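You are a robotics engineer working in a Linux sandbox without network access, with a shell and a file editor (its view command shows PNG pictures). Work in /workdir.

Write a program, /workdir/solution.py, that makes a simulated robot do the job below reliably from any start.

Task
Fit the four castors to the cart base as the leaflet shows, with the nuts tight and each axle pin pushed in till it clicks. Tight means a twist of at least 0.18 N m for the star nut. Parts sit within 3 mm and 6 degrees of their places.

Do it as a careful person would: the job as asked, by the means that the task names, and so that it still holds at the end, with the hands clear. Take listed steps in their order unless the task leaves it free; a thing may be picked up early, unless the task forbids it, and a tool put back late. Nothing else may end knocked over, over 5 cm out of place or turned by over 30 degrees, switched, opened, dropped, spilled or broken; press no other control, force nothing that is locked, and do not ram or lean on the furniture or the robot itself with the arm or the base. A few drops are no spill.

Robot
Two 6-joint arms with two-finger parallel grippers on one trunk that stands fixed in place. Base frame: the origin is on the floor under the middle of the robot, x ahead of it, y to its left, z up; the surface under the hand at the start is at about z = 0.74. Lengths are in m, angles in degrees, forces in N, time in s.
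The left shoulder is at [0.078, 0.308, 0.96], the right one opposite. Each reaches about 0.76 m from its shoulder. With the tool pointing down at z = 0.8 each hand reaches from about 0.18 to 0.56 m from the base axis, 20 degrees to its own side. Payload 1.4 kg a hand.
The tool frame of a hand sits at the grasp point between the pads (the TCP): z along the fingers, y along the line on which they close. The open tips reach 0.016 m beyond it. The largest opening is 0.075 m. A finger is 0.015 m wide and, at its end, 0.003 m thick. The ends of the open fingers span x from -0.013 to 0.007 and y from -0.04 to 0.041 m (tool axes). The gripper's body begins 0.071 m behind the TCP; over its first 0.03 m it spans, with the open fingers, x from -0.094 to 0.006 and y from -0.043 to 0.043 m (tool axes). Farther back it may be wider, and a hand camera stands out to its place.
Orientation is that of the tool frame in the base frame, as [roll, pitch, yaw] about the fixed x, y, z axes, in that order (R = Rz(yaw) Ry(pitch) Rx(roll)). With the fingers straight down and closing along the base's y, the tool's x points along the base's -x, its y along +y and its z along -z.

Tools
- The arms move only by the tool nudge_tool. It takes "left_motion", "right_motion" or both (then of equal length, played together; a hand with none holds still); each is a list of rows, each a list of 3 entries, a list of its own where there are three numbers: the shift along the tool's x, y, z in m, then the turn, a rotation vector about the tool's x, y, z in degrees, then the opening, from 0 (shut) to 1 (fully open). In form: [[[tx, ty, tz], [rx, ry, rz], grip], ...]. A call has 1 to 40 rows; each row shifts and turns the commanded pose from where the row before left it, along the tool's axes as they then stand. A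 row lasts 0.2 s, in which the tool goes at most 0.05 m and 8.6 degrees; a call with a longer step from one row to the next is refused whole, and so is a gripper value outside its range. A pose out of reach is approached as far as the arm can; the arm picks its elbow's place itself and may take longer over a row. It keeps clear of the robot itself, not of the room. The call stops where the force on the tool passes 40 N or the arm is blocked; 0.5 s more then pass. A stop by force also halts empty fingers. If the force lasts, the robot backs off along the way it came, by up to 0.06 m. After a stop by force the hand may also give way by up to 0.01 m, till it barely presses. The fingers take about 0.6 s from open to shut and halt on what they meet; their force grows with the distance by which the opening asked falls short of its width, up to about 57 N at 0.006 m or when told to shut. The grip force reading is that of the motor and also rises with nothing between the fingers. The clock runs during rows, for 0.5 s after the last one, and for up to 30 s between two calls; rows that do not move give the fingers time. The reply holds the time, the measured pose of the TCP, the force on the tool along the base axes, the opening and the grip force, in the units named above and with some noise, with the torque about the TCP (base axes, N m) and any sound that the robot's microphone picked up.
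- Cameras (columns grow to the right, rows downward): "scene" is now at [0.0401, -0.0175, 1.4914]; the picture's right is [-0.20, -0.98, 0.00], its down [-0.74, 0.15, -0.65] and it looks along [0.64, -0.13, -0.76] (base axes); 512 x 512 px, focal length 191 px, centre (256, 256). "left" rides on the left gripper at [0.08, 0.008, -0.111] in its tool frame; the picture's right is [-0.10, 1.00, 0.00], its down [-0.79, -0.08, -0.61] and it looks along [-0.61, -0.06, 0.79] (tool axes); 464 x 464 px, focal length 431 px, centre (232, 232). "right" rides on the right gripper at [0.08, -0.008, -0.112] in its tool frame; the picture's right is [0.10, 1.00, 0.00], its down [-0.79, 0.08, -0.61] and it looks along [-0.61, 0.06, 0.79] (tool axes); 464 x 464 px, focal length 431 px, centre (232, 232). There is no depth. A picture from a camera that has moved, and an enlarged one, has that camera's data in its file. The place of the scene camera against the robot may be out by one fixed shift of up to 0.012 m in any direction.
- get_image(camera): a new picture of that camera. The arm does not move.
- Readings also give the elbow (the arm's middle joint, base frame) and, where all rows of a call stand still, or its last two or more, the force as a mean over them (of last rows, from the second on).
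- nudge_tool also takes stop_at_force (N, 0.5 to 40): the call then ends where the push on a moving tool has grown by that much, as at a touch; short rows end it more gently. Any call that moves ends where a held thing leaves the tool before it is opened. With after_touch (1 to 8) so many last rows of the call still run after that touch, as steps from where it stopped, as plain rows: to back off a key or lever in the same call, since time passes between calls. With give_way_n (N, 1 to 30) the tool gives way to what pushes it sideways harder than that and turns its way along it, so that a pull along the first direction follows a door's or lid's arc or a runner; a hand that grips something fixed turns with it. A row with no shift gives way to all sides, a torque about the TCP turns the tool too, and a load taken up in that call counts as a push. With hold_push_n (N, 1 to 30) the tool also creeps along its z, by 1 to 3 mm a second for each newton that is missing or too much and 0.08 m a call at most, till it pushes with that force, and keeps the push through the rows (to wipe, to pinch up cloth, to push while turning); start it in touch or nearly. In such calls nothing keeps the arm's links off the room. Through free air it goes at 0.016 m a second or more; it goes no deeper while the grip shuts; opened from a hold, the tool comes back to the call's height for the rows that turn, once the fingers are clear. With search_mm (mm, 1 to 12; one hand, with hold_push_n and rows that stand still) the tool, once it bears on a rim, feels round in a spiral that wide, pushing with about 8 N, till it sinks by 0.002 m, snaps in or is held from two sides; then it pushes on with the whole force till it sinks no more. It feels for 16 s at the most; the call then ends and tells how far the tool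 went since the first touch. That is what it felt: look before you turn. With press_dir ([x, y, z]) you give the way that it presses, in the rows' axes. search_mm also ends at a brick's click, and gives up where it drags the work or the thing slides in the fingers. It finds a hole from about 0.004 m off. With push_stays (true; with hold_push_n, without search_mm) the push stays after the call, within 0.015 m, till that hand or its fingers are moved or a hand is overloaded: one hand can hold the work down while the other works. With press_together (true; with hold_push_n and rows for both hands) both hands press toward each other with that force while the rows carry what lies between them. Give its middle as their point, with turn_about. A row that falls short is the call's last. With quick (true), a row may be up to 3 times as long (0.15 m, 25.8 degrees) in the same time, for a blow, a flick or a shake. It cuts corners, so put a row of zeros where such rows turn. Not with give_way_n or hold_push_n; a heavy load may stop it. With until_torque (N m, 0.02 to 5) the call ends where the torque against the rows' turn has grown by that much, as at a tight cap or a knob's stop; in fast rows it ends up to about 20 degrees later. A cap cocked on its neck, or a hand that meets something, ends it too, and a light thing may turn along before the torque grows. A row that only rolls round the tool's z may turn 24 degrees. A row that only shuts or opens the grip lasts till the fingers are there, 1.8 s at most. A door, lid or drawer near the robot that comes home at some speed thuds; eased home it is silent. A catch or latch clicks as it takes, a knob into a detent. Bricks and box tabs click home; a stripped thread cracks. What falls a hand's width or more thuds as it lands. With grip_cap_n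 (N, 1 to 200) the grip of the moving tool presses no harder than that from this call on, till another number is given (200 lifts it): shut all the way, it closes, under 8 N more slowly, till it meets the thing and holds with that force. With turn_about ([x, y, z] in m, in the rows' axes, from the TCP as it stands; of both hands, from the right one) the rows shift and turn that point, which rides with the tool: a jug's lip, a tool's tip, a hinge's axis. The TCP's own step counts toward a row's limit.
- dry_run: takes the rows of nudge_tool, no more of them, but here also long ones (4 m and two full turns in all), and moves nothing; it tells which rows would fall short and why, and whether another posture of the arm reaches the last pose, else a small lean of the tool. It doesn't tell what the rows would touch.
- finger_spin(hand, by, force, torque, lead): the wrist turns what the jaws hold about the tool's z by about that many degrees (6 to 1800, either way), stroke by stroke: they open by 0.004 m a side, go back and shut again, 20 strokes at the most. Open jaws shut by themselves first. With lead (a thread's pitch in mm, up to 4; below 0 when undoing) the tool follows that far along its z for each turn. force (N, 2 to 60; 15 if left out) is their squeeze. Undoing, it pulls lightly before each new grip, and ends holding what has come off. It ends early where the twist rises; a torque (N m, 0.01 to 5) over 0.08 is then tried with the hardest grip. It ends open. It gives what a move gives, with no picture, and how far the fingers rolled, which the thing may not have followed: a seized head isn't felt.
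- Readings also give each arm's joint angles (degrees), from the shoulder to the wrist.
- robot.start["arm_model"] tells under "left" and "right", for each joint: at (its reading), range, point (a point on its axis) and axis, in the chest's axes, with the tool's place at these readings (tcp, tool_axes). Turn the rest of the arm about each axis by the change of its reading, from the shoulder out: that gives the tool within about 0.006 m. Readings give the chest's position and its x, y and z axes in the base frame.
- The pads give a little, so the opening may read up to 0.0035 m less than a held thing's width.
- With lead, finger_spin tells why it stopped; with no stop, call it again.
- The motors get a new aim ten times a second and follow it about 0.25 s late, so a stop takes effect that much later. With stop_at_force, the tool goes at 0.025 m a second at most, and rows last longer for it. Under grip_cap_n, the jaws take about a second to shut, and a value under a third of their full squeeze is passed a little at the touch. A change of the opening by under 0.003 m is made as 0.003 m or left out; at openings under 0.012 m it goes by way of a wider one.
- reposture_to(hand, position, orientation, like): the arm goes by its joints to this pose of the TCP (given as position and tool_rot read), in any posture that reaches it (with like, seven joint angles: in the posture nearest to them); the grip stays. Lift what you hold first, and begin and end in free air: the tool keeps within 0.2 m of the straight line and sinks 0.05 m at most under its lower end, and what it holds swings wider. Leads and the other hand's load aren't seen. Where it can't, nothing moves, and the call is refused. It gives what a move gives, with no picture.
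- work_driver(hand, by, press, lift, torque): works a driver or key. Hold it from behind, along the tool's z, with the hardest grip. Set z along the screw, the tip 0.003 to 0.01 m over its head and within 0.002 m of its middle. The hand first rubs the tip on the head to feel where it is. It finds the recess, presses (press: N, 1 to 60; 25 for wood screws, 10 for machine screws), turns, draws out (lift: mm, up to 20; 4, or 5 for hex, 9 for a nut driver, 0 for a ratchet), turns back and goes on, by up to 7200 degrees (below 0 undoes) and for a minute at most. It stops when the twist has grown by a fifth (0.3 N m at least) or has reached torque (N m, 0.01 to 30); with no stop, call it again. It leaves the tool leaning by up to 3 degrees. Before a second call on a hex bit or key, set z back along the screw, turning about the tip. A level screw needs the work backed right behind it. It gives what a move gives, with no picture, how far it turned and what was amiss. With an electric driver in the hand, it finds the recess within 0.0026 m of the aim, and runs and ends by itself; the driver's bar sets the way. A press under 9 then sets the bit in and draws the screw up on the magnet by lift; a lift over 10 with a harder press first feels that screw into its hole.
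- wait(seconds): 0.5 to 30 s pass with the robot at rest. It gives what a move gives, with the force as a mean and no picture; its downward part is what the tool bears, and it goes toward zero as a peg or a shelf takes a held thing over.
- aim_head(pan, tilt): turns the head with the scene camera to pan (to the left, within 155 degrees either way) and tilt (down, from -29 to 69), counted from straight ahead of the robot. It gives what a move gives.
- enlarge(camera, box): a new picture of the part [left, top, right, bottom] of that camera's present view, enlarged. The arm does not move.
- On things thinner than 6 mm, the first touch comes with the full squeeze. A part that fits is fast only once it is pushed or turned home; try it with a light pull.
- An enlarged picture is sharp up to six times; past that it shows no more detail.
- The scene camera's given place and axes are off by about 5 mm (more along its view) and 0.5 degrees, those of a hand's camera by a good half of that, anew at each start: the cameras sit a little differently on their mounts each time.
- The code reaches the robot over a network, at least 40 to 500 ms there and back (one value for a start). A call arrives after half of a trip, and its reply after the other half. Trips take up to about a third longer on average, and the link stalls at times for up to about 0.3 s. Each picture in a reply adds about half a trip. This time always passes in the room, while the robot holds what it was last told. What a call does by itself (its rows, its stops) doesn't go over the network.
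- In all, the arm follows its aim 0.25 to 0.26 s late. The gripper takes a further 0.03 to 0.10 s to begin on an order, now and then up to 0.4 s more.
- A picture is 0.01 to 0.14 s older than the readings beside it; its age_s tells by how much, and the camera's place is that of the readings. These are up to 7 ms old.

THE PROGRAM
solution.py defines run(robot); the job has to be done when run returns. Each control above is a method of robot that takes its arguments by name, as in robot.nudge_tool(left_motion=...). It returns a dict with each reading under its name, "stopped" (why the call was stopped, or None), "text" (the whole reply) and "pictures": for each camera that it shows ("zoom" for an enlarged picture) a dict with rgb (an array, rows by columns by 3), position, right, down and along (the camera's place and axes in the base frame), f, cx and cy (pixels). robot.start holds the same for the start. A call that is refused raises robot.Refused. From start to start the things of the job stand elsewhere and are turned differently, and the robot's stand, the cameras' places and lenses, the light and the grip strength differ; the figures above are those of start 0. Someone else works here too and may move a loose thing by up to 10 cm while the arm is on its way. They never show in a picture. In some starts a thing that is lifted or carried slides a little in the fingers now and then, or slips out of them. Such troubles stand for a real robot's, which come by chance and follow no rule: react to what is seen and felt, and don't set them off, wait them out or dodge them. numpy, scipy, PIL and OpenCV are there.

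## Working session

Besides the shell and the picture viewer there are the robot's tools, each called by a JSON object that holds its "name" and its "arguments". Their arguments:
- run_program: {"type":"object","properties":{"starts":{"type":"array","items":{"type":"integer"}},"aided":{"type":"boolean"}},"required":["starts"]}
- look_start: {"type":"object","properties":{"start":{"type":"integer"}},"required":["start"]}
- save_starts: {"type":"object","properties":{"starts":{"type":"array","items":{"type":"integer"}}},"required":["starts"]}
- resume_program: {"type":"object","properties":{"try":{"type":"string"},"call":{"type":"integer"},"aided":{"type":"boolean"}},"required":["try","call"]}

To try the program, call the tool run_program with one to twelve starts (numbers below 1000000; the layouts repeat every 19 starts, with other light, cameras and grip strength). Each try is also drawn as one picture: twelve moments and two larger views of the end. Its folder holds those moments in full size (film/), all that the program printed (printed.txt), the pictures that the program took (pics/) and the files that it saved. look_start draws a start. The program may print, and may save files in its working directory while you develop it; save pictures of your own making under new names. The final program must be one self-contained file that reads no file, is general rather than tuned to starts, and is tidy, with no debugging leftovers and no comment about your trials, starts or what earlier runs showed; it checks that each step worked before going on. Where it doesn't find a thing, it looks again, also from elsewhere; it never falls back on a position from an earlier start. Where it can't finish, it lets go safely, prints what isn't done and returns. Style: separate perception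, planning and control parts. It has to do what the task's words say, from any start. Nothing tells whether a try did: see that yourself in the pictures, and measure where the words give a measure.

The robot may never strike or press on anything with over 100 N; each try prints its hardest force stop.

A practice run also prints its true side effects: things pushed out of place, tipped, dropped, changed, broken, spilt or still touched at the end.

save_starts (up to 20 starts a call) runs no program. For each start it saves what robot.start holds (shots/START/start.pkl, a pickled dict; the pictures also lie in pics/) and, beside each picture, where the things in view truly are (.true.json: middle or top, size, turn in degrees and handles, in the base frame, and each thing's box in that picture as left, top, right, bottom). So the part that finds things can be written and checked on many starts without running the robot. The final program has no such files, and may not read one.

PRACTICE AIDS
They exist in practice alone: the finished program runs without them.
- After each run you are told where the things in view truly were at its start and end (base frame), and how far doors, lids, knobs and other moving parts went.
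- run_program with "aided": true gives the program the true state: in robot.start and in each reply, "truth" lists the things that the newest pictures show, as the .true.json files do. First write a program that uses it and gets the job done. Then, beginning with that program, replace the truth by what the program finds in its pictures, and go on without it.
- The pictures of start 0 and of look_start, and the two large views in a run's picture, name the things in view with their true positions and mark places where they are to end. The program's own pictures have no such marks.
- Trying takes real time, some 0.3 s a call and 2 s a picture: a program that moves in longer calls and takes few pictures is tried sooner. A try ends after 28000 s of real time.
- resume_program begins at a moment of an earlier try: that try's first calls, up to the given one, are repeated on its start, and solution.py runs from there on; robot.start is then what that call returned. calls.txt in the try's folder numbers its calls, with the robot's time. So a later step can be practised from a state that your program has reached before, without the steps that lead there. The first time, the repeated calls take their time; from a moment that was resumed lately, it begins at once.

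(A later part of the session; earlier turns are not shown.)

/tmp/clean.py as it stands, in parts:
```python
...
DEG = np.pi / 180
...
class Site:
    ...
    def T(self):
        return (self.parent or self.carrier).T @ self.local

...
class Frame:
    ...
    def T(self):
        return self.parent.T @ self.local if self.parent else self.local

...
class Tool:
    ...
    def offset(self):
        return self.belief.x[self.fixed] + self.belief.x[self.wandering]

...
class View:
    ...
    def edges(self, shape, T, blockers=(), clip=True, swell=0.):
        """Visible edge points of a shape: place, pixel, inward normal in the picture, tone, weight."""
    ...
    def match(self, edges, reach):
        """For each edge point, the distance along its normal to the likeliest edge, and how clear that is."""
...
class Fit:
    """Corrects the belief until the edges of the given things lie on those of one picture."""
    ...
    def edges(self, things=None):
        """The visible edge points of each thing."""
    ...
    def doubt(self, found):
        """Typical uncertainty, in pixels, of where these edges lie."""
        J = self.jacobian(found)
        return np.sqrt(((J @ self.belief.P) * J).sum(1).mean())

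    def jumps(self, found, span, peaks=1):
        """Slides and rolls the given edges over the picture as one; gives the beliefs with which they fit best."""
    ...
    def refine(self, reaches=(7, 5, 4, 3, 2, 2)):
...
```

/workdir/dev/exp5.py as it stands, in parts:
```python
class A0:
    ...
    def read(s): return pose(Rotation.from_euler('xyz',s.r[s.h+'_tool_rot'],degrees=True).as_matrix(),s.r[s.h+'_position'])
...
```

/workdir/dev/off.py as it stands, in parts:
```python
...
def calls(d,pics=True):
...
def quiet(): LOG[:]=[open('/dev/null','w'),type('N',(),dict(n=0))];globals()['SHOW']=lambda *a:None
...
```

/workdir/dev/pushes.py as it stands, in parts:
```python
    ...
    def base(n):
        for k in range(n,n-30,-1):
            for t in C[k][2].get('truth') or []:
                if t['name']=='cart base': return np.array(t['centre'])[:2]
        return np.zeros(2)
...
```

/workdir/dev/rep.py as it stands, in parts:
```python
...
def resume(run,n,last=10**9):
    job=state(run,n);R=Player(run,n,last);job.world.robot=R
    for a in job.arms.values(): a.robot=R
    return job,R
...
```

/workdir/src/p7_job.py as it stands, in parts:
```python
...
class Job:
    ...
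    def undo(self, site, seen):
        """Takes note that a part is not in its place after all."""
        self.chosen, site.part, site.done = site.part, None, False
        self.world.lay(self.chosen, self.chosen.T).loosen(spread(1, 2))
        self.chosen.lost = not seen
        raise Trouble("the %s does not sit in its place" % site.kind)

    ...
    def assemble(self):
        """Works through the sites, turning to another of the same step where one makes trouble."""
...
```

View /workdir/pics/m.png

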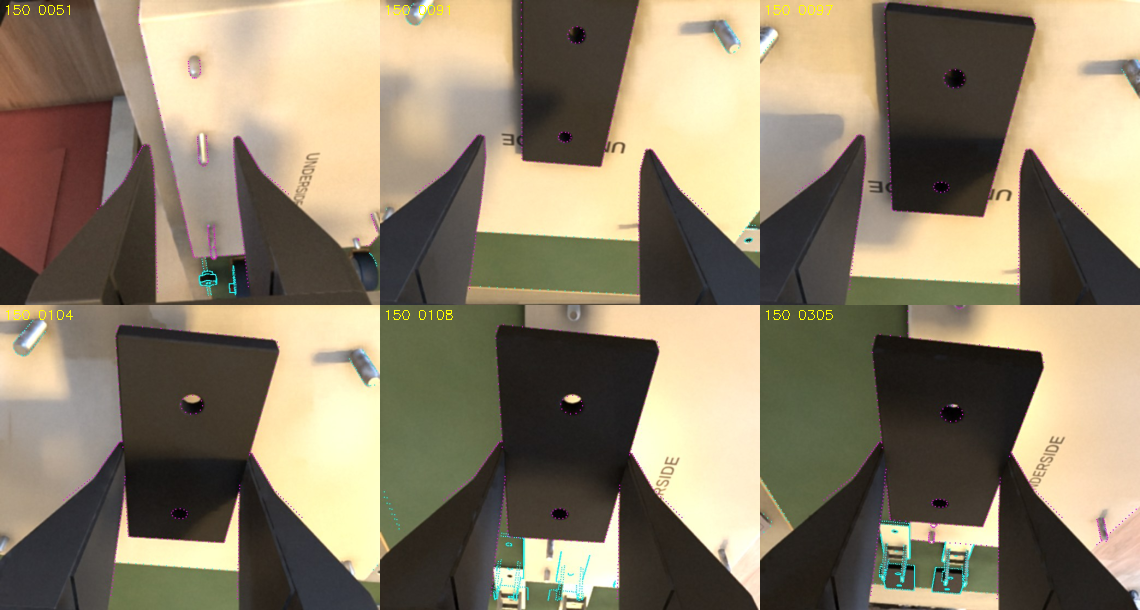

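```bash
cd /workdir && sed -n 1,125p src/p3_vision.py; cat dev/off.py; ls runs/034_start150/ | head -30 | tr '\n' ' '
```

```text
# ---------------------------------------------------------------- perception: what is believed

class Belief:
    """One Gaussian over the small corrections of every frame and joint."""

    def __init__(self):
        self.x, self.P = np.zeros(0), np.zeros((0, 0))

    def claim(self, count):
        self.x, self.P = np.pad(self.x, (0, count)), np.pad(self.P, (0, count))
        return np.arange(len(self.x) - count, len(self.x))

    def reset(self, index, sigma):
        self.x[index] = self.P[index] = self.P[:, index] = 0
        self.loosen(index, sigma)

    def loosen(self, index, sigma):
        self.P[index, index] += np.square(sigma)


def spread(shift_mm, turn_deg):
    return np.r_[np.ones(3) * shift_mm * MM, np.ones(3) * turn_deg * DEG]


class Frame:
    """A pose that rides on a parent, known up to a correction in the belief; with a shape, a thing."""
    SWELL = dict(pin=.03, nut=.012, wheel=.003, fork=.002)   # how much larger or smaller light may make a thing look

    def __init__(self, belief, kind=None, shape=None):
        self.belief, self.index, self.swell = belief, belief.claim(6), belief.claim(1)
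        self.kind, self.shape = kind, shape or SHAPES.get(kind)
        self.parent, self.anchor, self.cache = None, np.eye(4), (None, None)
        self.lost, self.sighted, self.score, self.misses = True, False, 0., 0

    def put(self, T, parent, sigma):
        self.parent, self.anchor = parent, inv(parent.T) @ T if parent else T
        self.lost = self.sighted = False
        self.belief.reset(self.index, sigma)
        self.belief.reset(self.swell, self.SWELL.get(self.kind, 0))
        return self

    def loosen(self, sigma):
        self.belief.loosen(self.index, sigma)

    @property
    def local(self):
        change = self.belief.x[self.index]
        key = change.tobytes() + self.anchor.tobytes()
        if self.cache[0] != key:
            self.cache = key, moved(self.anchor, change)
        return self.cache[1]

    @property
    def T(self):
        return self.parent.T @ self.local if self.parent else self.local

    @property
    def middle(self):
        return apply(self.T, self.shape.centre)

    def twists(self):
        """How the frame moves, as speed at the origin and spin, with each number of the belief."""
        S = self.parent.twists() if self.parent else np.zeros((6, len(self.belief.x)))
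        R = self.parent.T[:3, :3] if self.parent else np.eye(3)
        S[:, self.index] = np.block([[R, np.cross(self.T[:3, 3], R.T).T], [0 * R, R]])
        return S


class Tool:
    """Where a gripper truly is: the read joint angles plus fixed offsets and a part that wanders with posture."""
    OFFSET = np.array([1.5, 2, 2, 3, 3, 3]) * DEG
    WANDER = np.array([.2, .3, .3, .5, .4, .4]) * DEG

    def __init__(self, belief, chain, T):
        self.belief, self.chain, self.q = belief, chain, chain.inverse(T)
        self.fixed, self.wandering = belief.claim(6), belief.claim(6)
        belief.reset(self.fixed, self.OFFSET)
        belief.reset(self.wandering, self.WANDER)
        self.seen_at, self.cache = self.q, (None, None)

    @property
    def offset(self):
        return self.belief.x[self.fixed] + self.belief.x[self.wandering]

    @property
    def T(self):
        q = self.q + self.offset
        if self.cache[0] != q.tobytes():
            self.cache = q.tobytes(), self.chain.forward(q)
        return self.cache[1]

    @property
    def strange(self):
        """Whether the fixed offsets are still all but unknown."""
        return np.sqrt(self.belief.P[self.fixed, self.fixed] / self.OFFSET ** 2).mean() > .6

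    @property
    def sway(self):
        """How many times its usual amount the tool may be off; stretched out, the arm gives more."""
        return 1 + 2 * self.chain.stretch(self.q)

    def twists(self):
        J = self.chain.jacobian(self.q + self.offset)
        J[:3] += np.cross(self.T[:3, 3], J[3:].T).T
        S = np.zeros((6, len(self.belief.x)))
        S[:, self.fixed] = S[:, self.wandering] = J
        return S

    def drift(self):
        """Forgets the wandering part by as much as the posture has changed since the last picture."""
        kept = np.exp(-np.linalg.norm(self.q - self.seen_at) / 1.5 - .02)
        self.belief.x[self.wandering] *= kept
        self.belief.P[self.wandering] *= kept
        self.belief.P[:, self.wandering] *= kept
        self.belief.loosen(self.wandering, self.WANDER * self.sway ** np.array([0, 1, 1, 1, 0, 0]) * np.sqrt(1 - kept ** 2))
        self.seen_at = self.q


# ---------------------------------------------------------------- perception: pictures

def camera_pose(picture):
    axes = np.array([picture["right"], picture["down"], picture["along"]]).T
    return pose(Rotation.from_matrix(axes).as_matrix(), picture["position"])
"""offline helpers: import * after building the source parts"""
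import sys,pickle,json,glob,time
from PIL import Image
import os
for f in sorted(glob.glob('/workdir/%s/p*.py'%os.environ.get('SRC','src'))): exec(compile(open(f).read(),f,'exec'))
np.set_printoptions(precision=2,suppress=True,linewidth=200)
def calls(d,pics=True):
    out=[]
    for name in sorted(glob.glob((d if d.startswith('/') else '/workdir/runs/'+d)+'/calls*.pkl')):
        f=open(name,'rb')
        while True:
            try: c=pickle.load(f)
            except Exception: break
            if pics: dec(c)
            out.append(c)
    return out
def dec(c):
    for v in (c[2].get('pictures') or {}).values():
        if isinstance(v['rgb'],bytes): v['rgb']=cv2.imdecode(np.frombuffer(v['rgb'],np.uint8),1)
    return c
def pic(c): return list(dec(c)[2]['pictures'].values())[0]
def readT(r,h): return pose(Rotation.from_euler('xyz',r[h+'_tool_rot'],degrees=True).as_matrix(),r[h+'_position'])
def tile(ims,cols,out='/workdir/pics/m.png',size=None):
    if size: ims=[cv2.resize(i,(size,int(size*i.shape[0]/i.shape[1])),interpolation=cv2.INTER_AREA) for i in ims]
    h=max(i.shape[0] for i in ims);w=max(i.shape[1] for i in ims)
    W=np.zeros((h*((len(ims)+cols-1)//cols),w*min(cols,len(ims)),3),np.uint8)
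    for k,i in enumerate(ims):
        if i.ndim==2: i=np.dstack([i]*3)
        W[k//cols*h:k//cols*h+i.shape[0],k%cols*w:k%cols*w+i.shape[1]]=i
    Image.fromarray(W).save(out)
def crop(im,box,sc,gain=1,grid=10):
    l,t,r,b=box
    im=cv2.resize(im[t:b,l:r],None,fx=sc,fy=sc,interpolation=cv2.INTER_CUBIC)
    im=np.clip(im*float(gain),0,255).astype(np.uint8)
    for x in range((l//grid+1)*grid,r,grid):
        cv2.line(im,(int((x-l)*sc),0),(int((x-l)*sc),6),(255,255,0),1)
        if x%(2*grid)==0: cv2.putText(im,str(x),(int((x-l)*sc)-10,18),0,.35,(255,255,0))
    for y in range((t//grid+1)*grid,b,grid):
        cv2.line(im,(0,int((y-t)*sc)),(6,int((y-t)*sc)),(255,255,0),1)
        if y%(2*grid)==0: cv2.putText(im,str(y),(8,int((y-t)*sc)+4),0,.35,(255,255,0))
    return im
def draw(view,found,sc=1,gain=1.):
    im=cv2.resize(np.clip(view.rgb*gain,0,255).astype(np.uint8),None,fx=sc,fy=sc,interpolation=cv2.INTER_CUBIC)
    for e in (found.values() if isinstance(found,dict) else found):
        for u,v,w in np.c_[e[:,3:5]*sc,e[:,8]]:
            if 0<=u<im.shape[1] and 0<=v<im.shape[0]: im[max(0,int(v)-1):int(v)+1,int(u)]=(255,0,255) if w==1 else (0,255,255)
    return im
exec(open("/workdir/dev/dbg.py").read())
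NAMES={'cart base':'base','bumper pad':'pad','castor fork':'fork','castor wheel':'wheel','axle pin':'pin','star nut':'nut'}
def versus(W,truth,kinds=None):
    out=[]
    for t in truth:
        k=NAMES.get(t['name'])
        c=[p for p in W.known() if p.kind==k]
        if not c or kinds and k not in kinds: continue
        p=min(c,key=lambda p:np.linalg.norm(p.middle-t['centre']));out.append((k,(p.middle-t['centre'])*1e3,np.arccos(np.clip(p.T[2,2],-1,1))/DEG,t['tilt']))
    return out
class Fake:
    def __init__(s,C): s.C=C;s.start=dec(C[0])[2];s.queue=[]
    def get_image(s,camera): return dec(s.queue.pop(0))[2]
    def enlarge(s,camera,box):
        if box[2]-box[0]>150:
            p=dict(pic(s.C[4]));l,t,r,b=box;k=512/(r-l)
            p.update(rgb=cv2.resize(p['rgb'][t:b,l:r],(512,512),interpolation=cv2.INTER_CUBIC),f=p['f']*k,cx=(p['cx']-l)*k,cy=(p['cy']-t)*k)
            return {'pictures':{'zoom':p}}
        s.n=getattr(s,'n',-1)+1;return dec(s.C[5+s.n%4])[2]
def state(run,n):
    src=open('/workdir/dev/main.py').read().split('def run(')[0];exec(src,globals())
    return upgrade(restore('/workdir/runs/%s/state_%04d.pkl'%(run,n),None))
def topview(W,box,sc=2,out=None):
    t=Terrain(W);(i,j),(k,m)=t.cells(np.array([box[:2],box[2:]]));h=np.clip((t.heights[i:k,j:m]-.735)/.05,0,1)[::-1,::-1]
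    return cv2.resize(cv2.applyColorMap((h*255).astype(np.uint8),cv2.COLORMAP_VIRIDIS)[...,::-1],None,fx=sc,fy=sc,interpolation=cv2.INTER_NEAREST)
_CALLS={}
def pre(run,n):
    """job, arm, sought just before call n (a look), with the robot set to give that picture"""
    if 'UP_' not in globals(): exec(open('/workdir/dev/main.py').read().split('def run(')[0],globals())
    job,tag=UP_(open('/workdir/runs/%s/re/pre_%04d.pkl'%(run,n),'rb')).load()
    if run not in _CALLS: _CALLS.clear();_CALLS[run]=calls(run,False)
    C=_CALLS[run];it=iter(C[n:])
    def give(**k):
        c=next(it);r=dict(c[2]);r['pictures']={a:dict(b) for a,b in r['pictures'].items()};return dec((0,0,r))[2]
    job.world.robot=type('R',(),dict(get_image=staticmethod(give),enlarge=staticmethod(give)))
    return (upgrade(job),*(tag or (None,None)))
def quiet(): LOG[:]=[open('/dev/null','w'),type('N',(),dict(n=0))];globals()['SHOW']=lambda *a:None
def looks(run): return sorted(int(f[-8:-4]) for f in glob.glob('/workdir/runs/%s/re/pre_*'%run))
def upgrade(job):
    W=job.world
    if not hasattr(W,'leads'):
        W.leads={};W.mirages=[]
        for p in W.parts: p.misses=0
    if not hasattr(W,'leaflet'):
        W.leaflet=0.;job.effort=Counter();job.setback=Trouble('x')
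        for a in job.arms.values(): a.astray=False
        for s in W.sites: s.checked=False;s.under=next((u for u in W.sites if u.corner==s.corner and u.kind==dict(fork='pad',nut='fork').get(s.kind)),None)
    if hasattr(W,'preview'): return job
    fr=[W.board,W.base,W.head]+W.parts+W.holders+list(W.cameras.values())+[f for v in W.fingers.values() for f in v]
    for f in fr:
        if f is None: continue
        f.swell=W.belief.claim(1);f.cache=(None,None);f.sighted=False;W.belief.reset(f.swell,Frame.SWELL.get(f.kind,0))
    W.preview=View(dict(f=431.,cx=232.,cy=232.,rgb=np.zeros((464,464,3),np.uint8)),Frame(W.belief),near=True)
    job.planner.failures=Counter();W.mirages=getattr(W,'mirages',[])
    for a in job.arms.values():
        if a.grip is not None: a.grip.gaps=(a.grip.width-4.5e-3,1);a.grip.key=0
    return job
def surv(d):
    if 'UP_' not in globals(): exec(open('/workdir/dev/main.py').read().split('def run(')[0],globals())
    return upgrade(UP_(open('/workdir/surv/%s.pkl'%d,'rb')).load())
_up=upgrade
def upgrade(job):
    job=_up(job);W=job.world
    if 'leaflet' in SHAPES and not isinstance(W.leaflet,Frame):
        y=W.leaflet;W.leaflet=Frame(W.belief,'leaflet').put(W.board.T@shift(.225,y,-.009),W.board,0);W.holders.insert(0,W.leaflet);job.refusals=Counter()
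    return job
calls.pkl calls.txt calls01.pkl calls02.pkl film film.png fits log.txt pics printed.txt solution.py state_0053.pkl state_0346.pkl state_0425.pkl state_0485.pkl state_0567.pkl state_0658.pkl state_0710.pkl state_0775.pkl state_0862.pkl state_0994.pkl state_1133.pkl state_1303.pkl state_1441.pkl state_1492.pkl state_1601.pkl state_1653.pkl state_1744.pkl state_1839.pkl state_1903.pkl 
```

```bash
cd /workdir && cat > dev/t60.py <<'EOF'
exec(open('/workdir/dev/off.py').read())
C=calls('034_start150',False)
for n in (105,106,107,117,118,120,121,122,123,126,127,128,130,246,248,250,251,252,254):
    name,k,r=C[n][:3]
    rows=k.get('right_motion')
    print(n,name,len(rows or []),np.array(rows[0][0])*1e3 if rows else '',np.array(rows[0][1]) if rows else '',np.array(r['right_position'])*1e3,r['right_tool_rot'],r['right_ft_force'],r['right_wrist_torque'],r['right_joint angles'])
print(C[252][2]['text'])
EOF
python3 dev/t60.py
```

```text
105 nudge_tool 1 [ 1.85 -2.95 -2.32] [ 0.83  1.03 -0.04] [388.6  -9.5 834.6] [-178.7, 8.4, -178.1] [0.8, 0.2, -0.3] [0.02, 0.01, -0.02] [40.3, 44.7, 0.0, 74.8, 54.7, 96.3, 38.2]
106 nudge_tool 15 [-7.18 -8.84 -4.66] [-0.74  0.82 -7.02] [ 514.2 -100.2  863.5] [-178.9, 10.1, -87.2] [-2.3, -1.4, -1.7] [0.0, 0.02, -0.02] [25.4, 56.4, 0.0, 46.8, 71.9, 81.1, -66.9]
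107 wait 0   [ 514.3 -100.2  863.5] [-178.9, 10.1, -87.2] [-1.9, -0.7, -0.2] [0.0, 0.0, 0.0] [25.4, 56.4, 0.0, 46.8, 71.9, 81.1, -66.9]
117 nudge_tool 24 [-18.53   9.78   3.33] [-0.49 -0.37 -7.07] [ 515.  -108.6  857.1] [-179.5, 8.8, -88.1] [-1.8, -1.0, -0.5] [0.0, -0.01, -0.02] [24.8, 57.1, 0.0, 47.0, 72.0, 82.1, -66.8]
118 wait 0   [ 515.  -108.5  857.2] [-179.5, 8.8, -88.0] [-0.7, 0.0, -0.8] [0.0, -0.01, -0.01] [24.8, 57.1, 0.0, 47.0, 72.0, 82.1, -66.8]
120 nudge_tool 3 [7.01 6.52 7.22] [-1.38  0.95  0.65] [ 494.7 -117.9  823.5] [175.4, 6.8, -88.6] [0.1, -0.7, -0.5] [-0.03, -0.03, -0.01] [24.8, 58.3, 0.0, 52.6, 70.6, 81.9, -67.0]
121 nudge_tool 1 [ 1.19 -0.01  7.58] [-0.47  0.24 -0.1 ] [ 495.4 -118.6  819.7] [175.3, 6.7, -88.5] [-0.9, -0.9, 0.9] [0.06, 0.0, -0.05] [24.7, 58.7, 0.0, 52.7, 70.2, 82.0, -67.2]
122 nudge_tool 1 [0.42 0.36 6.23] [-0.19  0.09 -0.06] [ 496.  -118.   819.5] [175.5, 6.8, -88.5] [1.0, -0.3, 5.4] [0.24, -0.1, 0.02] [24.7, 58.7, 0.0, 52.8, 70.0, 82.0, -67.2]
123 nudge_tool 1 [0.89 0.5  7.4 ] [-0.24  0.11 -0.07] [ 495.8 -117.9  816. ] [175.6, 6.8, -88.3] [0.9, -1.6, 5.4] [0.22, -0.08, -0.02] [24.7, 58.7, 0.0, 53.6, 69.2, 82.0, -67.3]
126 nudge_tool 2 [-0.19 -0.76  4.97] [-0.49  1.7   0.01] [ 495.8 -117.1  811.1] [174.2, 3.7, -87.9] [-5.1, -2.6, 6.8] [0.3, -0.08, 0.0] [25.6, 62.8, 0.0, 47.2, 73.8, 84.3, -66.8]
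127 nudge_tool 1 [ 0.29 -0.35  6.45] [0.4  1.06 0.04] [ 495.4 -116.5  808.9] [174.4, 2.9, -88.0] [-2.0, -1.9, 7.6] [0.29, -0.14, 0.02] [26.0, 63.2, 0.0, 47.2, 73.6, 85.1, -66.3]
128 nudge_tool 1 [ 0.68 -0.45  6.94] [ 0.23  0.51 -0.08] [ 496.3 -116.9  808.4] [175.3, 1.6, -87.8] [0.2, 0.9, 10.6] [0.26, -0.18, 0.02] [26.4, 62.9, 0.0, 48.0, 72.7, 86.6, -66.0]
130 nudge_tool 4 [0.05 0.15 1.11] [-0.22  1.41  0.05] [ 496.8 -116.4  808.4] [175.4, -3.2, -87.1] [-1.4, -1.9, 7.7] [0.42, -0.11, 0.07] [28.0, 66.5, 0.0, 41.9, 77.1, 91.0, -64.8]
246 nudge_tool 1 [-2.28  0.46  2.28] [-0.3  -1.04  0.31] [ 479.7 -113.5  790.9] [177.8, -23.5, -85.8] [2.5, -5.5, 32.3] [-0.37, -0.93, -0.02] [35.0, 77.6, 0.0, 30.6, 86.3, 108.8, -56.2]
248 nudge_tool 1 [-0.83 -0.37  1.64] [-0.17 -0.43  0.16] [ 479.2 -112.7  790.3] [178.0, -23.3, -85.9] [3.7, -3.6, 32.5] [-0.44, -0.96, -0.01] [35.1, 77.1, 0.0, 31.6, 85.6, 108.7, -56.2]
250 nudge_tool 1 [-1.57 -0.85  1.83] [-0.51 -0.9   0.36] [ 478.7 -112.3  790.3] [177.6, -23.5, -85.7] [2.2, -5.3, 31.3] [-0.46, -0.98, 0.02] [35.2, 78.0, 0.0, 29.8, 86.9, 108.6, -56.2]
251 wait 0   [ 478.6 -112.1  790.3] [177.6, -23.5, -85.7] [1.3, -4.1, 31.6] [-0.5, -0.95, 0.01] [35.2, 78.1, 0.0, 29.8, 86.9, 108.7, -56.1]
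252 nudge_tool 1 [-1.78 -0.54  1.99] [-0.23 -0.97  0.38] [ 476.2 -115.9  796.7] [177.4, -24.3, -86.5] [1.5, -0.5, 5.3] [0.21, 0.13, -0.1] [35.1, 77.4, 0.0, 30.0, 88.1, 109.1, -55.3]
254 nudge_tool 4 [-0.1  -5.84 -9.41] [ 1.6  -1.11  0.67] [ 484.1 -102.2  814.1] [-180.0, -18.5, -88.1] [1.5, 1.7, -0.4] [-0.02, 0.04, 0.05] [34.8, 73.7, 0.0, 30.8, 85.7, 105.5, -55.7]
time: 393.1
left_position: [0.1734, 0.3906, 0.9369]
left_tool_rot: [-179.9, 1.9, -141.0]
left_ft_force: [-0.7, 0.2, -0.4]
left_wrist_torque: [0.03, 0.0, -0.01]
left_finger_gap: 0.066
left_grip_force: 0.1
left_joint angles: [-38.8, -19.8, 0.0, 130.3, 67.5, 89.9, 0.2]
left_elbow: [0.0059, 0.2568, 1.208]
right_position: [0.4762, -0.1159, 0.7967]
right_tool_rot: [177.4, -24.3, -86.5]
right_ft_force: [1.5, -0.5, 5.3]
right_wrist_torque: [0.21, 0.13, -0.1]
right_finger_gap: 0.0493
right_grip_force: 57.0
right_joint angles: [35.1, 77.4, 0.0, 30.0, 88.1, 109.1, -55.3]
right_elbow: [0.287, -0.1399, 1.018]
right joints allow a turn about the tool's z of: [0.0, -60.0]
chest position: [-0.0001, -0.0, 0.96]
chest axes: [[1.0, 0.0, 0.0001], [0.0, 1.0, 0.0], [-0.0001, 0.0, 1.0]]
head pan, tilt: [0.0, 56.0]
stops so far: 1, the hardest at 86 N
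stopped in row 1 (right hand): the force on the tool passed its limit at 86 N (the readings are from after the stop); the commanded pose is now the measured one
```

```bash
cd /workdir && cat > dev/t61.py <<'EOF'
exec(open('/workdir/dev/off.py').read())
exec(open('/workdir/dev/rep.py').read())
quiet()
run='034_start150'
job,R=resume(run,53,320)
W=job.world
orig=W.look
def look(hand,gap,sought=None):
    t=W.tools[hand];b=t.offset.copy()
    s=orig(hand,gap,sought)
    P=W.belief.P
    print(R.n,hand,'q',t.q/DEG,'off',t.offset/DEG,'sd',np.sqrt(P[t.fixed,t.fixed]+P[t.wandering,t.wandering]+2*P[t.fixed,t.wandering])/DEG,'base',W.base.T[:3,3]*1e3,' '.join('%s:%.2f'%(k.kind,v) for k,v in s.items()))
    return s
W.look=look
try: job.assemble()
except Done: print('done',R.n)
EOF
python3 dev/t61.py
```

```text
57 left q [ 13.47  13.75 112.24  52.48  -8.69 -95.61] off [ 0.2  -0.01 -0.48  1.91 -0.02 -0.61] sd [0.45 0.56 0.73 0.52 0.26 0.53] base [431.46  -5.61 749.65] board:0.41 pad:0.81 pad:0.76
63 left q [ 13.73  20.9  115.54  43.57  -9.97 -96.08] off [ 0.33  0.   -0.53  1.88  0.   -0.51] sd [0.43 0.47 0.65 0.5  0.25 0.52] base [431.78  -5.83 749.56] board:0.48 pad:0.75
70 left q [ 13.41  16.24 113.58  50.51 -10.15 -96.47] off [ 0.34  0.01 -0.65  1.96 -0.14 -0.56] sd [0.43 0.48 0.64 0.49 0.27 0.54] base [431.93  -5.95 749.56] pad:0.76 board:0.41
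74 left q [-41.88  44.65  62.4   63.1   -6.2  -40.9 ] off [ 0.62  0.19 -0.47  1.88 -0.16 -0.29] sd [0.34 0.38 0.66 0.45 0.24 0.44] base [431.22  -6.03 749.6 ] pad:0.77 base:0.58
87 left q [-42.33  45.13  61.28  64.46  -5.84 -40.73] off [ 0.59  0.32 -0.52  1.91 -0.21 -0.41] sd [0.33 0.37 0.65 0.42 0.21 0.41] base [431.59  -5.84 749.59] base:0.59 pad:0.77
91 right q [40.29 42.19 61.99 67.91  5.95 37.85] off [ 0.24 -0.3   0.42  0.24  0.29  2.36] sd [0.21 0.49 0.85 0.45 0.18 0.33] base [431.86  -4.54 749.51] board:0.84 base:0.67 fork:0.77 pad:0.78
97 right q [40.41 45.74 65.79 60.39  6.24 37.94] off [ 0.18 -0.09  0.09  0.29  0.24  2.25] sd [0.21 0.46 0.83 0.47 0.2  0.37] base [431.98  -4.37 749.78] base:0.81 pad:0.79
104 right q [40.42 44.78 62.2  66.56  6.32 38.3 ] off [ 0.22 -0.03  0.04  0.46  0.26  2.3 ] sd [0.21 0.47 0.82 0.45 0.2  0.36] base [432.31  -4.04 749.82] pad:0.78 base:0.66
108 right q [ 25.34  55.92  33.88  85.11  -8.83 -66.95] off [ 0.7  -2.85 -0.87  2.33 -1.21  2.01] sd [0.26 0.62 0.99 0.68 0.38 0.42] base [431.91  -4.19 750.02] pad:0.78 board:0.02 pad:0.11 pad:0.00 pad:0.21 fork:0.05 fork:0.37 base:0.18
116 right q [-34.87 -15.93 116.41  80.91   1.09  -1.84] off [ 0.39 -0.88 -0.18  0.57 -0.29  2.73] sd [0.29 0.48 0.47 0.41 0.18 0.33] base [432.02  -3.89 749.9 ] pad:0.51 board:0.40 pin:0.65 pin:0.73 nut:0.76 nut:0.52
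119 right q [ 24.76  56.65  34.03  85.27  -7.89 -66.89] off [ 0.53 -2.65 -1.5  -2.3  -0.66  2.67] sd [0.27 0.53 0.76 0.68 0.37 0.37] base [431.79  -4.21 749.92] pad:0.79 board:0.02 pad:0.00 pad:0.07 pad:0.02 fork:0.00 fork:0.31 base:0.03
125 right q [ 24.67  58.33  40.49  82.48  -7.98 -67.39] off [ 0.52 -2.45 -1.34 -2.05 -0.62  2.66] sd [0.27 0.55 0.76 0.74 0.39 0.39] base [431.79  -4.21 749.92] pad:0.79 base:0.02 fork:0.00
129 right q [ 26.42  62.42  35.18  85.87  -3.35 -65.99] off [ 0.51 -2.25 -1.17 -1.77 -0.57  2.65] sd [0.28 0.6  0.77 0.85 0.4  0.41] base [431.79  -4.21 749.92] pad:0.68 base:0.20
216 right q [ 30.46  73.4   18.46  98.65   8.65 -62.42] off [-0.04 -0.8   0.14  0.5   0.22  2.41] sd [0.25 0.43 0.85 0.6  0.37 0.43] base [430.49  -0.14 749.96] pad:0.67 base:0.73
253 right q [ 34.99  76.61  17.84 100.82  18.88 -55.84] off [ 0.11 -0.28  0.14 -0.38  0.1   2.46] sd [0.24 0.45 0.88 0.62 0.38 0.44] base [430.95  -0.2  749.97] pad:0.57 base:0.78
258 right q [ 34.85  70.19  21.17  96.09  14.75 -56.36] off [ 0.06 -0.95 -0.42 -1.21  0.33  2.33] sd [0.25 0.57 0.89 0.74 0.37 0.45] base [428.55   1.86 749.94] pad:0.70 base:0.63
262 right q [ 29.38  37.56  84.43  53.09 -19.58 102.62] off [ 0.01 -0.67 -0.5  -0.59  0.44  2.77] sd [0.28 0.46 0.55 0.56 0.43 0.44] base [425.95   1.08 750.1 ] pad:0.81 base:0.80
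282 right q [ 29.16  36.5   83.83  54.21 -20.5  102.48] off [ 0.02  0.07 -0.43 -0.76  0.61  2.73] sd [0.27 0.32 0.54 0.52 0.35 0.43] base [425.09   1.08 750.16] base:0.77 pad:0.82
285 right q [ 40.06  37.83  69.09  64.89 -18.81 -66.13] off [ 0.33 -0.21 -0.09  0.63  0.58  2.92] sd [0.22 0.31 0.51 0.39 0.2  0.29] base [428.98   0.34 750.1 ] board:0.66 base:0.72 fork:0.79 fork:0.71 pad:0.85
288 right q [ 40.35  37.69  71.62  62.47 -18.79 -66.07] off [ 0.35 -0.17 -0.07  0.62  0.62  2.81] sd [0.22 0.3  0.51 0.38 0.19 0.28] base [429.41   0.39 750.09] board:0.70 base:0.73 fork:0.70 pad:0.85
294 right q [ 40.66  40.36  76.03  54.47 -18.53 -65.97] off [ 0.35 -0.18 -0.07  0.55  0.71  2.73] sd [0.21 0.28 0.49 0.39 0.19 0.28] base [429.58   0.26 750.13] board:0.66 base:0.63 fork:0.69 pad:0.83
301 right q [ 40.52  38.58  73.27  60.2  -18.55 -66.06] off [ 0.42 -0.11 -0.07  0.57  0.62  2.7 ] sd [0.21 0.29 0.49 0.38 0.2  0.28] base [429.84   0.05 750.12] pad:0.81 board:0.71 base:0.66 fork:0.48
305 right q [ 21.81  49.27  46.38  75.34 -18.6  -69.49] off [ 0.41 -0.16 -0.07  0.47  0.26  2.47] sd [0.2  0.3  0.52 0.34 0.16 0.23] base [430.73  -1.58 750.12] pad:0.78 board:0.62 pad:0.75 pad:0.79 fork:0.71 fork:0.72 base:0.68
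311 right q [ 21.67  50.88  50.27  70.38 -18.58 -69.49] off [ 0.37 -0.21 -0.08  0.53  0.32  2.44] sd [0.2  0.29 0.52 0.35 0.17 0.24] base [430.72  -1.68 750.1 ] pad:0.80 base:0.69 pad:0.72 pad:0.75 fork:0.72 fork:0.74
315 right q [ 21.63  52.31  51.34  68.08 -18.55 -69.57] off [ 0.38 -0.22 -0.08  0.57  0.3   2.44] sd [0.21 0.29 0.52 0.35 0.17 0.24] base [430.74  -1.77 750.09] pad:0.79 base:0.70 pad:0.78 fork:0.74 fork:0.78
done 321
```

```bash
cd /workdir && cat > dev/t62.py <<'EOF'
exec(open('/workdir/dev/off.py').read())
exec(open('/workdir/dev/rep.py').read())
quiet()
run='034_start150'
job,R=resume(run,53,126)
W=job.world
lock=Fit.lock
def lk(self,span=12):
    if R.n in (108,119) :
        found=self.edges();d=self.doubt(found) if found else 0
        print(R.n,'doubt %.1f'%d,{t.kind:(len(e),round(e[:,8].sum())) for t,e in found.items()})
        if found and d>2:
            for st in [self.prior.copy()]+self.jumps(found,span+3*d,4):
                self.belief.x[:]=st;self.refine((16,12,9,7,5,3));a=sum(s*self.counts[t] for t,s in self.scores.items());self.refine()
                dx=self.belief.x-self.prior;ok=np.diag(self.belief.P)>0
                chi=dx[ok]@np.linalg.pinv(self.belief.P[np.ix_(ok,ok)],1e-14)@dx[ok]
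                print('    merit %.1f/%.1f'%(a,sum(self.counts.values())),'chi %.0f'%chi,W.tools['right'].offset/DEG,' '.join('%s:%.2f/%d'%(t.kind,s,self.counts[t]) for t,s in self.scores.items()))
                self.undo()
    lock(self,span)
    if R.n in (108,119): print('  ->',W.tools['right'].offset/DEG,' '.join('%s:%.2f/%d'%(t.kind,s,self.counts[t]) for t,s in self.scores.items()))
Fit.lock=lk
try: job.assemble()
except Done: print('done',R.n)
EOF
python3 dev/t62.py; ls dev | tr '\n' ' '; grep -l "pre_" dev/*.py
```

```text
108 doubt 0.9 {'pad': (115, 115)}
  -> [ 0.25 -0.12 -0.01  0.43  0.27  2.28] pad:0.78/115
108 doubt 9.1 {'fork': (121, 96)}
    merit 100.8/128.0 chi 0 [ 0.17 -0.17 -0.05  0.74  0.36  2.26] fork:0.86/40 fork:0.70/87
    merit 100.8/128.0 chi 0 [ 0.17 -0.17 -0.05  0.74  0.36  2.26] fork:0.86/40 fork:0.70/87
    merit 43.0/163.5 chi 31 [-0.26  0.77 -0.51 -3.99  1.33  2.93] board:0.00/20 fork:0.77/20 fork:0.26/123
    merit 54.1/186.0 chi 51 [ 0.61 -1.92  0.09  6.27 -1.11  1.42] fork:0.12/95 fork:0.77/32 fork:0.26/58
    merit 111.2/505.5 chi 18 [ 0.13 -2.12 -1.27 -1.83 -0.03  2.54] board:0.02/32 pad:0.11/23 pad:0.00/47 pad:0.21/26 fork:0.05/134 fork:0.39/243
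  -> [ 0.13 -2.12 -1.27 -1.83 -0.03  2.54] board:0.02/32 pad:0.11/23 pad:0.00/47 pad:0.21/26 fork:0.05/134 fork:0.39/243
108 doubt 9.7 {'fork': (121, 96)}
    merit 60.7/107.5 chi 0 [ 0.33 -0.24  0.02  0.46  0.21  2.29] fork:0.75/107
    merit 60.7/107.5 chi 0 [ 0.33 -0.24  0.02  0.46  0.21  2.29] fork:0.75/107
    merit 73.5/205.5 chi 37 [ 0.7  -2.85 -0.87  2.33 -1.21  2.01] fork:0.37/205
    merit 72.6/229.5 chi 22 [ 0.34 -2.4  -1.33 -1.97 -0.32  2.38] fork:0.35/229
  -> [ 0.7  -2.85 -0.87  2.33 -1.21  2.01] fork:0.37/205
108 doubt 3.3 {'base': (77, 77)}
    merit 7.3/79.0 chi 0 [ 0.71 -2.84 -0.87  2.35 -1.25  2.08] base:0.09/79
    merit 12.3/80.0 chi 2 [ 0.66 -2.94 -0.85  2.44 -1.17  2.02] base:0.18/80
    merit 17.7/102.0 chi 87 [ 0.74 -2.65 -1.04  2.97 -1.93  3.01] base:0.21/102
    merit 9.5/79.0 chi 0 [ 0.72 -2.83 -0.87  2.34 -1.26  2.08] base:0.09/79
    merit 1.9/79.0 chi 0 [ 0.71 -2.84 -0.87  2.35 -1.25  2.08] base:0.09/79
  -> [ 0.66 -2.92 -0.86  2.42 -1.17  2.01] base:0.18/80
108 doubt 0.0 {}
  -> [ 0.7  -2.85 -0.87  2.33 -1.21  2.01] 
119 doubt 0.9 {'pad': (115, 115)}
  -> [ 0.39 -0.55 -0.    0.49 -0.18  2.55] pad:0.79/115
119 doubt 9.8 {'fork': (85, 72)}
    merit 44.7/54.5 chi 2 [ 0.24 -0.02  0.15  0.    0.12  2.66] fork:0.83/54
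    merit 44.7/54.5 chi 2 [ 0.24 -0.02  0.15 -0.    0.12  2.66] fork:0.83/54
    merit 82.8/483.5 chi 22 [ 0.51 -2.53 -1.49 -2.46 -0.82  2.67] board:0.02/33 pad:0.00/19 pad:0.07/46 pad:0.02/26 fork:0.00/113 fork:0.32/246
  -> [ 0.51 -2.53 -1.49 -2.46 -0.82  2.67] board:0.02/33 pad:0.00/19 pad:0.07/46 pad:0.02/26 fork:0.00/113 fork:0.32/246
119 doubt 10.3 {'fork': (85, 72)}
    merit 44.7/54.5 chi 2 [ 0.24 -0.02  0.15  0.    0.12  2.66] fork:0.83/54
    merit 44.9/54.5 chi 2 [ 0.24 -0.02  0.15  0.    0.12  2.66] fork:0.83/54
    merit 69.9/246.5 chi 22 [ 0.53 -2.65 -1.5  -2.3  -0.66  2.67] fork:0.31/246
  -> [ 0.53 -2.65 -1.5  -2.3  -0.66  2.67] fork:0.31/246
119 doubt 3.3 {'base': (50, 50)}
    merit 3.4/60.0 chi 1 [ 0.44 -2.88 -1.52 -1.88 -0.57  2.74] base:0.05/60
    merit 1.8/60.0 chi 1 [ 0.44 -2.87 -1.52 -1.9  -0.57  2.73] base:0.05/60
    merit 2.1/60.0 chi 1 [ 0.44 -2.88 -1.52 -1.89 -0.57  2.73] base:0.05/60
    merit 3.5/60.0 chi 1 [ 0.43 -2.89 -1.52 -1.87 -0.57  2.74] base:0.05/60
  -> [ 0.55 -2.61 -1.5  -2.35 -0.68  2.69] base:0.03/51
119 doubt 0.0 {}
  -> [ 0.53 -2.65 -1.5  -2.3  -0.66  2.67] 
done 127
an9.py arm0.py aud2.py audit.py dbg.py dimf.py dims.py ed.py errmodel.py exp1.py exp10.py exp11.py exp2.py exp3.py exp4.py exp5.py exp6.py exp7.py exp8.py exp9.py exp_osc.py exp_osc2.py expa.sh expb.sh expc.py fit3.py fitgeo.py fv.sh harvest.py joints.py kin.py leaf.py lg.sh locktest.py main.py moves.py off.py ov.py pintilt.py pintilt2.py plantest.py pushes.py rec.py rep.py replay.py smoke.py t30.py t31.py t32.py t33.py t34.py t35.py t40.py t41.py t42.py t43.py t44.py t45.py t46.py t47.py t48.py t49.py t50.py t51.py t52.py t53.py t54.py t60.py t61.py t62.py t_up.py tools.py vis0.py dev/harvest.py
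dev/off.py
dev/replay.py
```

```bash
cd /workdir && cat dev/locktest.py | head -60; cat dev/replay.py | head -50; ls -d runs/*/re 2>/dev/null | tr '\n' ' '; df -h /workdir | tail -1
```

```text
exec(open('/workdir/dev/off.py').read());exec(open('/workdir/dev/main.py').read().split('def run(')[0])
quiet();rng=np.random.default_rng(0);tot=bad=0;t0=time.time()
def load(f):
    b,hand,gap,c=pickle.load(open(f,'rb'));job=UP_(io.BytesIO(b)).load();c=dec(c)
    job.world.robot=type('R',(),dict(get_image=staticmethod(lambda camera:c[2])));job.world.leaflet=0
    return job.world,hand,gap
for f in sorted(glob.glob('/workdir/first/*.pkl')):
    out=[];ref=f[:-4]+'.npy'
    def one(x):
        W,hand,gap=load(f);t=W.tools[hand];W.belief.x[t.fixed]=x;sc=W.look(hand,gap,W.base)
        return sc.get(W.base,0)*(not W.base.lost),np.mean(list(sc.values())),t.offset
    if not os.path.exists(ref):
        r=[one(np.zeros(6))]+[one(rng.normal(size=6)*Tool.OFFSET*.4) for _ in range(4)];np.save(ref,max(r,key=lambda r:r[0]+r[1])[2])
    x=np.load(ref)
    r=[one(np.zeros(6))]+[one(x+rng.normal(size=6)*Tool.OFFSET*.7) for _ in range(5)]
    best=max(a+b for a,b,_ in r);n=sum(a+b<best-.2 or a==0 for a,b,_ in r);tot+=len(r);bad+=n
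    print(f[-12:-4],x/DEG,' '.join('%.2f/%.2f'%(a,b) for a,b,_ in r),n)
print(bad,tot,time.time()-t0)
"""replay.py RUN [LAST]: repeats a run offline with its own code; dumps the job before each look/survey"""
import sys,os,pickle,cv2,time,cProfile,pstats,numpy as np
run_=sys.argv[1];last=int(sys.argv[2]) if len(sys.argv)>2 else 10**9
d='/workdir/runs/'+run_;os.makedirs(d+'/re',exist_ok=True);os.chdir(d+'/re')
exec(compile(open(d+'/solution.py').read(),'sol','exec'))
class Done(BaseException): pass
class R:
    Refused=Exception
    def __init__(s): s.f=open(d+'/calls.pkl','rb');s.n=-1;s.start=s.next('start')
    def next(s,name):
        try: c=pickle.load(s.f)
        except Exception: raise Done()
        s.n+=1
        if c[0]!=name or s.n>last: print('end at',s.n,c[0],name);raise Done()
        for v in (c[2].get('pictures') or {}).values(): v['rgb']=cv2.imdecode(np.frombuffer(v['rgb'],np.uint8),1)
        return c[2]
    def __getattr__(s,name): return lambda **k: s.next(name)
Rec._put=lambda *a:None
SHOW=lambda *a:None
def dump(job,tag):
    r=job.world.robot;job.world.robot=None
    for a in job.arms.values(): a.robot=None
    f=io.BytesIO();w=job.world.wide
    if w is not None: w.maps={};w.rgb=None;w.slopes=None
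    PK(f).dump((job,tag));open('pre_%04d.pkl'%(r.n+1),'wb').write(f.getvalue());job.world.robot=r
    for a in job.arms.values(): a.robot=r
look0=Job.look
def look(s,arm,sought=None):
    dump(s,(arm,sought));return look0(s,arm,sought)
Job.look=look
sv0=Job.survey
def sv(s):
    for a in s.arms.values(): s.park(a)
    dump(s,None);return sv0(s)
Job.survey=sv
p=cProfile.Profile();t=time.process_time()
try: p.runcall(run,R())
except Done: pass
print('cpu %.0f'%(time.process_time()-t));pstats.Stats(p,stream=open('prof.txt','w')).sort_stats('cumtime').print_stats(60)
runs/018_start0/re runs/018_start1/re runs/018_start14/re runs/018_start16/re runs/018_start2/re runs/018_start7/re runs/019_start19/re runs/019_start6/re runs/027_start122/re runs/027_start123/re runs/027_start124/re runs/027_start125/re runs/027_start126/re runs/027_start127/re runs/027_start128/re runs/027_start129/re runs/027_start130/re runs/027_start131/re runs/027_start132/re runs/027_start133/re /dev/vda        252G   14G   68G  18% /
```

```bash
cd /workdir && cat > dev/t63.py <<'EOF'
exec(open('/workdir/dev/off.py').read())
import re
res=[]
for d in sorted(glob.glob('/workdir/runs/034_start*')):
    C=calls(d,False)
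    L=open(d+'/log.txt').read().splitlines()
    tag={}
    for l in L:
        m=re.match(r'\[(\d+)\]\s+(\w+)',l)
        if m and m.group(2)!='settle': tag.setdefault(int(m.group(1)),m.group(2))
    F=lambda n,h:np.array(C[n][2].get(h+'_ft_force',[0,0,0]))
    run=[]
    for n,c in enumerate(C):
        if c[0]!='nudge_tool': continue
        h='left' if 'left_motion' in c[1] else 'right'
        t=tag.get(n) or tag.get(n+1) if C[min(n+1,len(C)-1)][0]=='wait' else tag.get(n)
        res.append((np.linalg.norm(F(n,h)),d[-3:],n,t))
by={}
for f,s,n,t in res: by.setdefault(t,[]).append((f,s,n))
for t,v in by.items():
    v.sort(reverse=True);seen=[];out=[]
    for f,s,n in v:
        if all(s!=a or abs(n-b)>60 for a,b in seen): seen.append((s,n));out.append('%.0f@%s:%d'%(f,s,n))
        if len(out)>7:break
    print(t,len(v),' '.join(out))
EOF
python3 dev/t63.py
```

```text
None 6108 31@150:228 22@155:668 18@150:164 9@153:40 9@148:40 9@152:87 8@157:42 8@155:41
glide 4978 11@150:128 6@154:1455 6@146:1365 6@147:213 6@149:494 6@148:987 6@154:1352 6@148:435
base 13 3@150:35 3@151:36 3@152:36 2@157:36 2@147:35 2@155:35 2@149:35 2@148:35
gripped 322 6@148:772 5@156:941 5@150:67 5@153:557 5@156:562 5@149:67 5@153:366 4@146:874
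feed 4188 33@150:248 27@155:666 24@150:187 14@154:1536 11@155:1210 11@157:1106 11@153:1122 10@154:739
stroke 642 5@149:676 5@148:918 5@149:1111 5@153:923 4@150:1112 4@150:1422 4@157:1157 4@156:1251
end 590 7@147:883 6@155:1425 6@155:1275 6@148:904 6@157:1135 6@152:1153 6@153:924 6@146:1480
HEARD 148 7@157:1480 7@146:1845 7@157:1542 6@156:1889 6@146:1908 6@150:252 5@147:962 5@154:1362
wrench 290 7@155:1363 6@152:1214 5@147:783 4@146:1070 4@149:732 4@157:919 3@156:914 3@152:1063
push 389 6@146:2093 6@150:2044 6@154:2109 6@157:1573 5@156:1887 5@151:2141 5@155:1916 5@146:1842
pick 36 3@157:1503 3@148:1680 3@151:2002 3@150:1839 2@154:2069 2@155:2008 2@147:1723 2@146:1807
TROUBLE 20 4@153:349 3@150:1683 2@155:1059 2@153:1410 1@156:1126 1@152:1384 1@152:858 1@155:317
drop 3 3@154:331 2@155:1194 1@152:507
```

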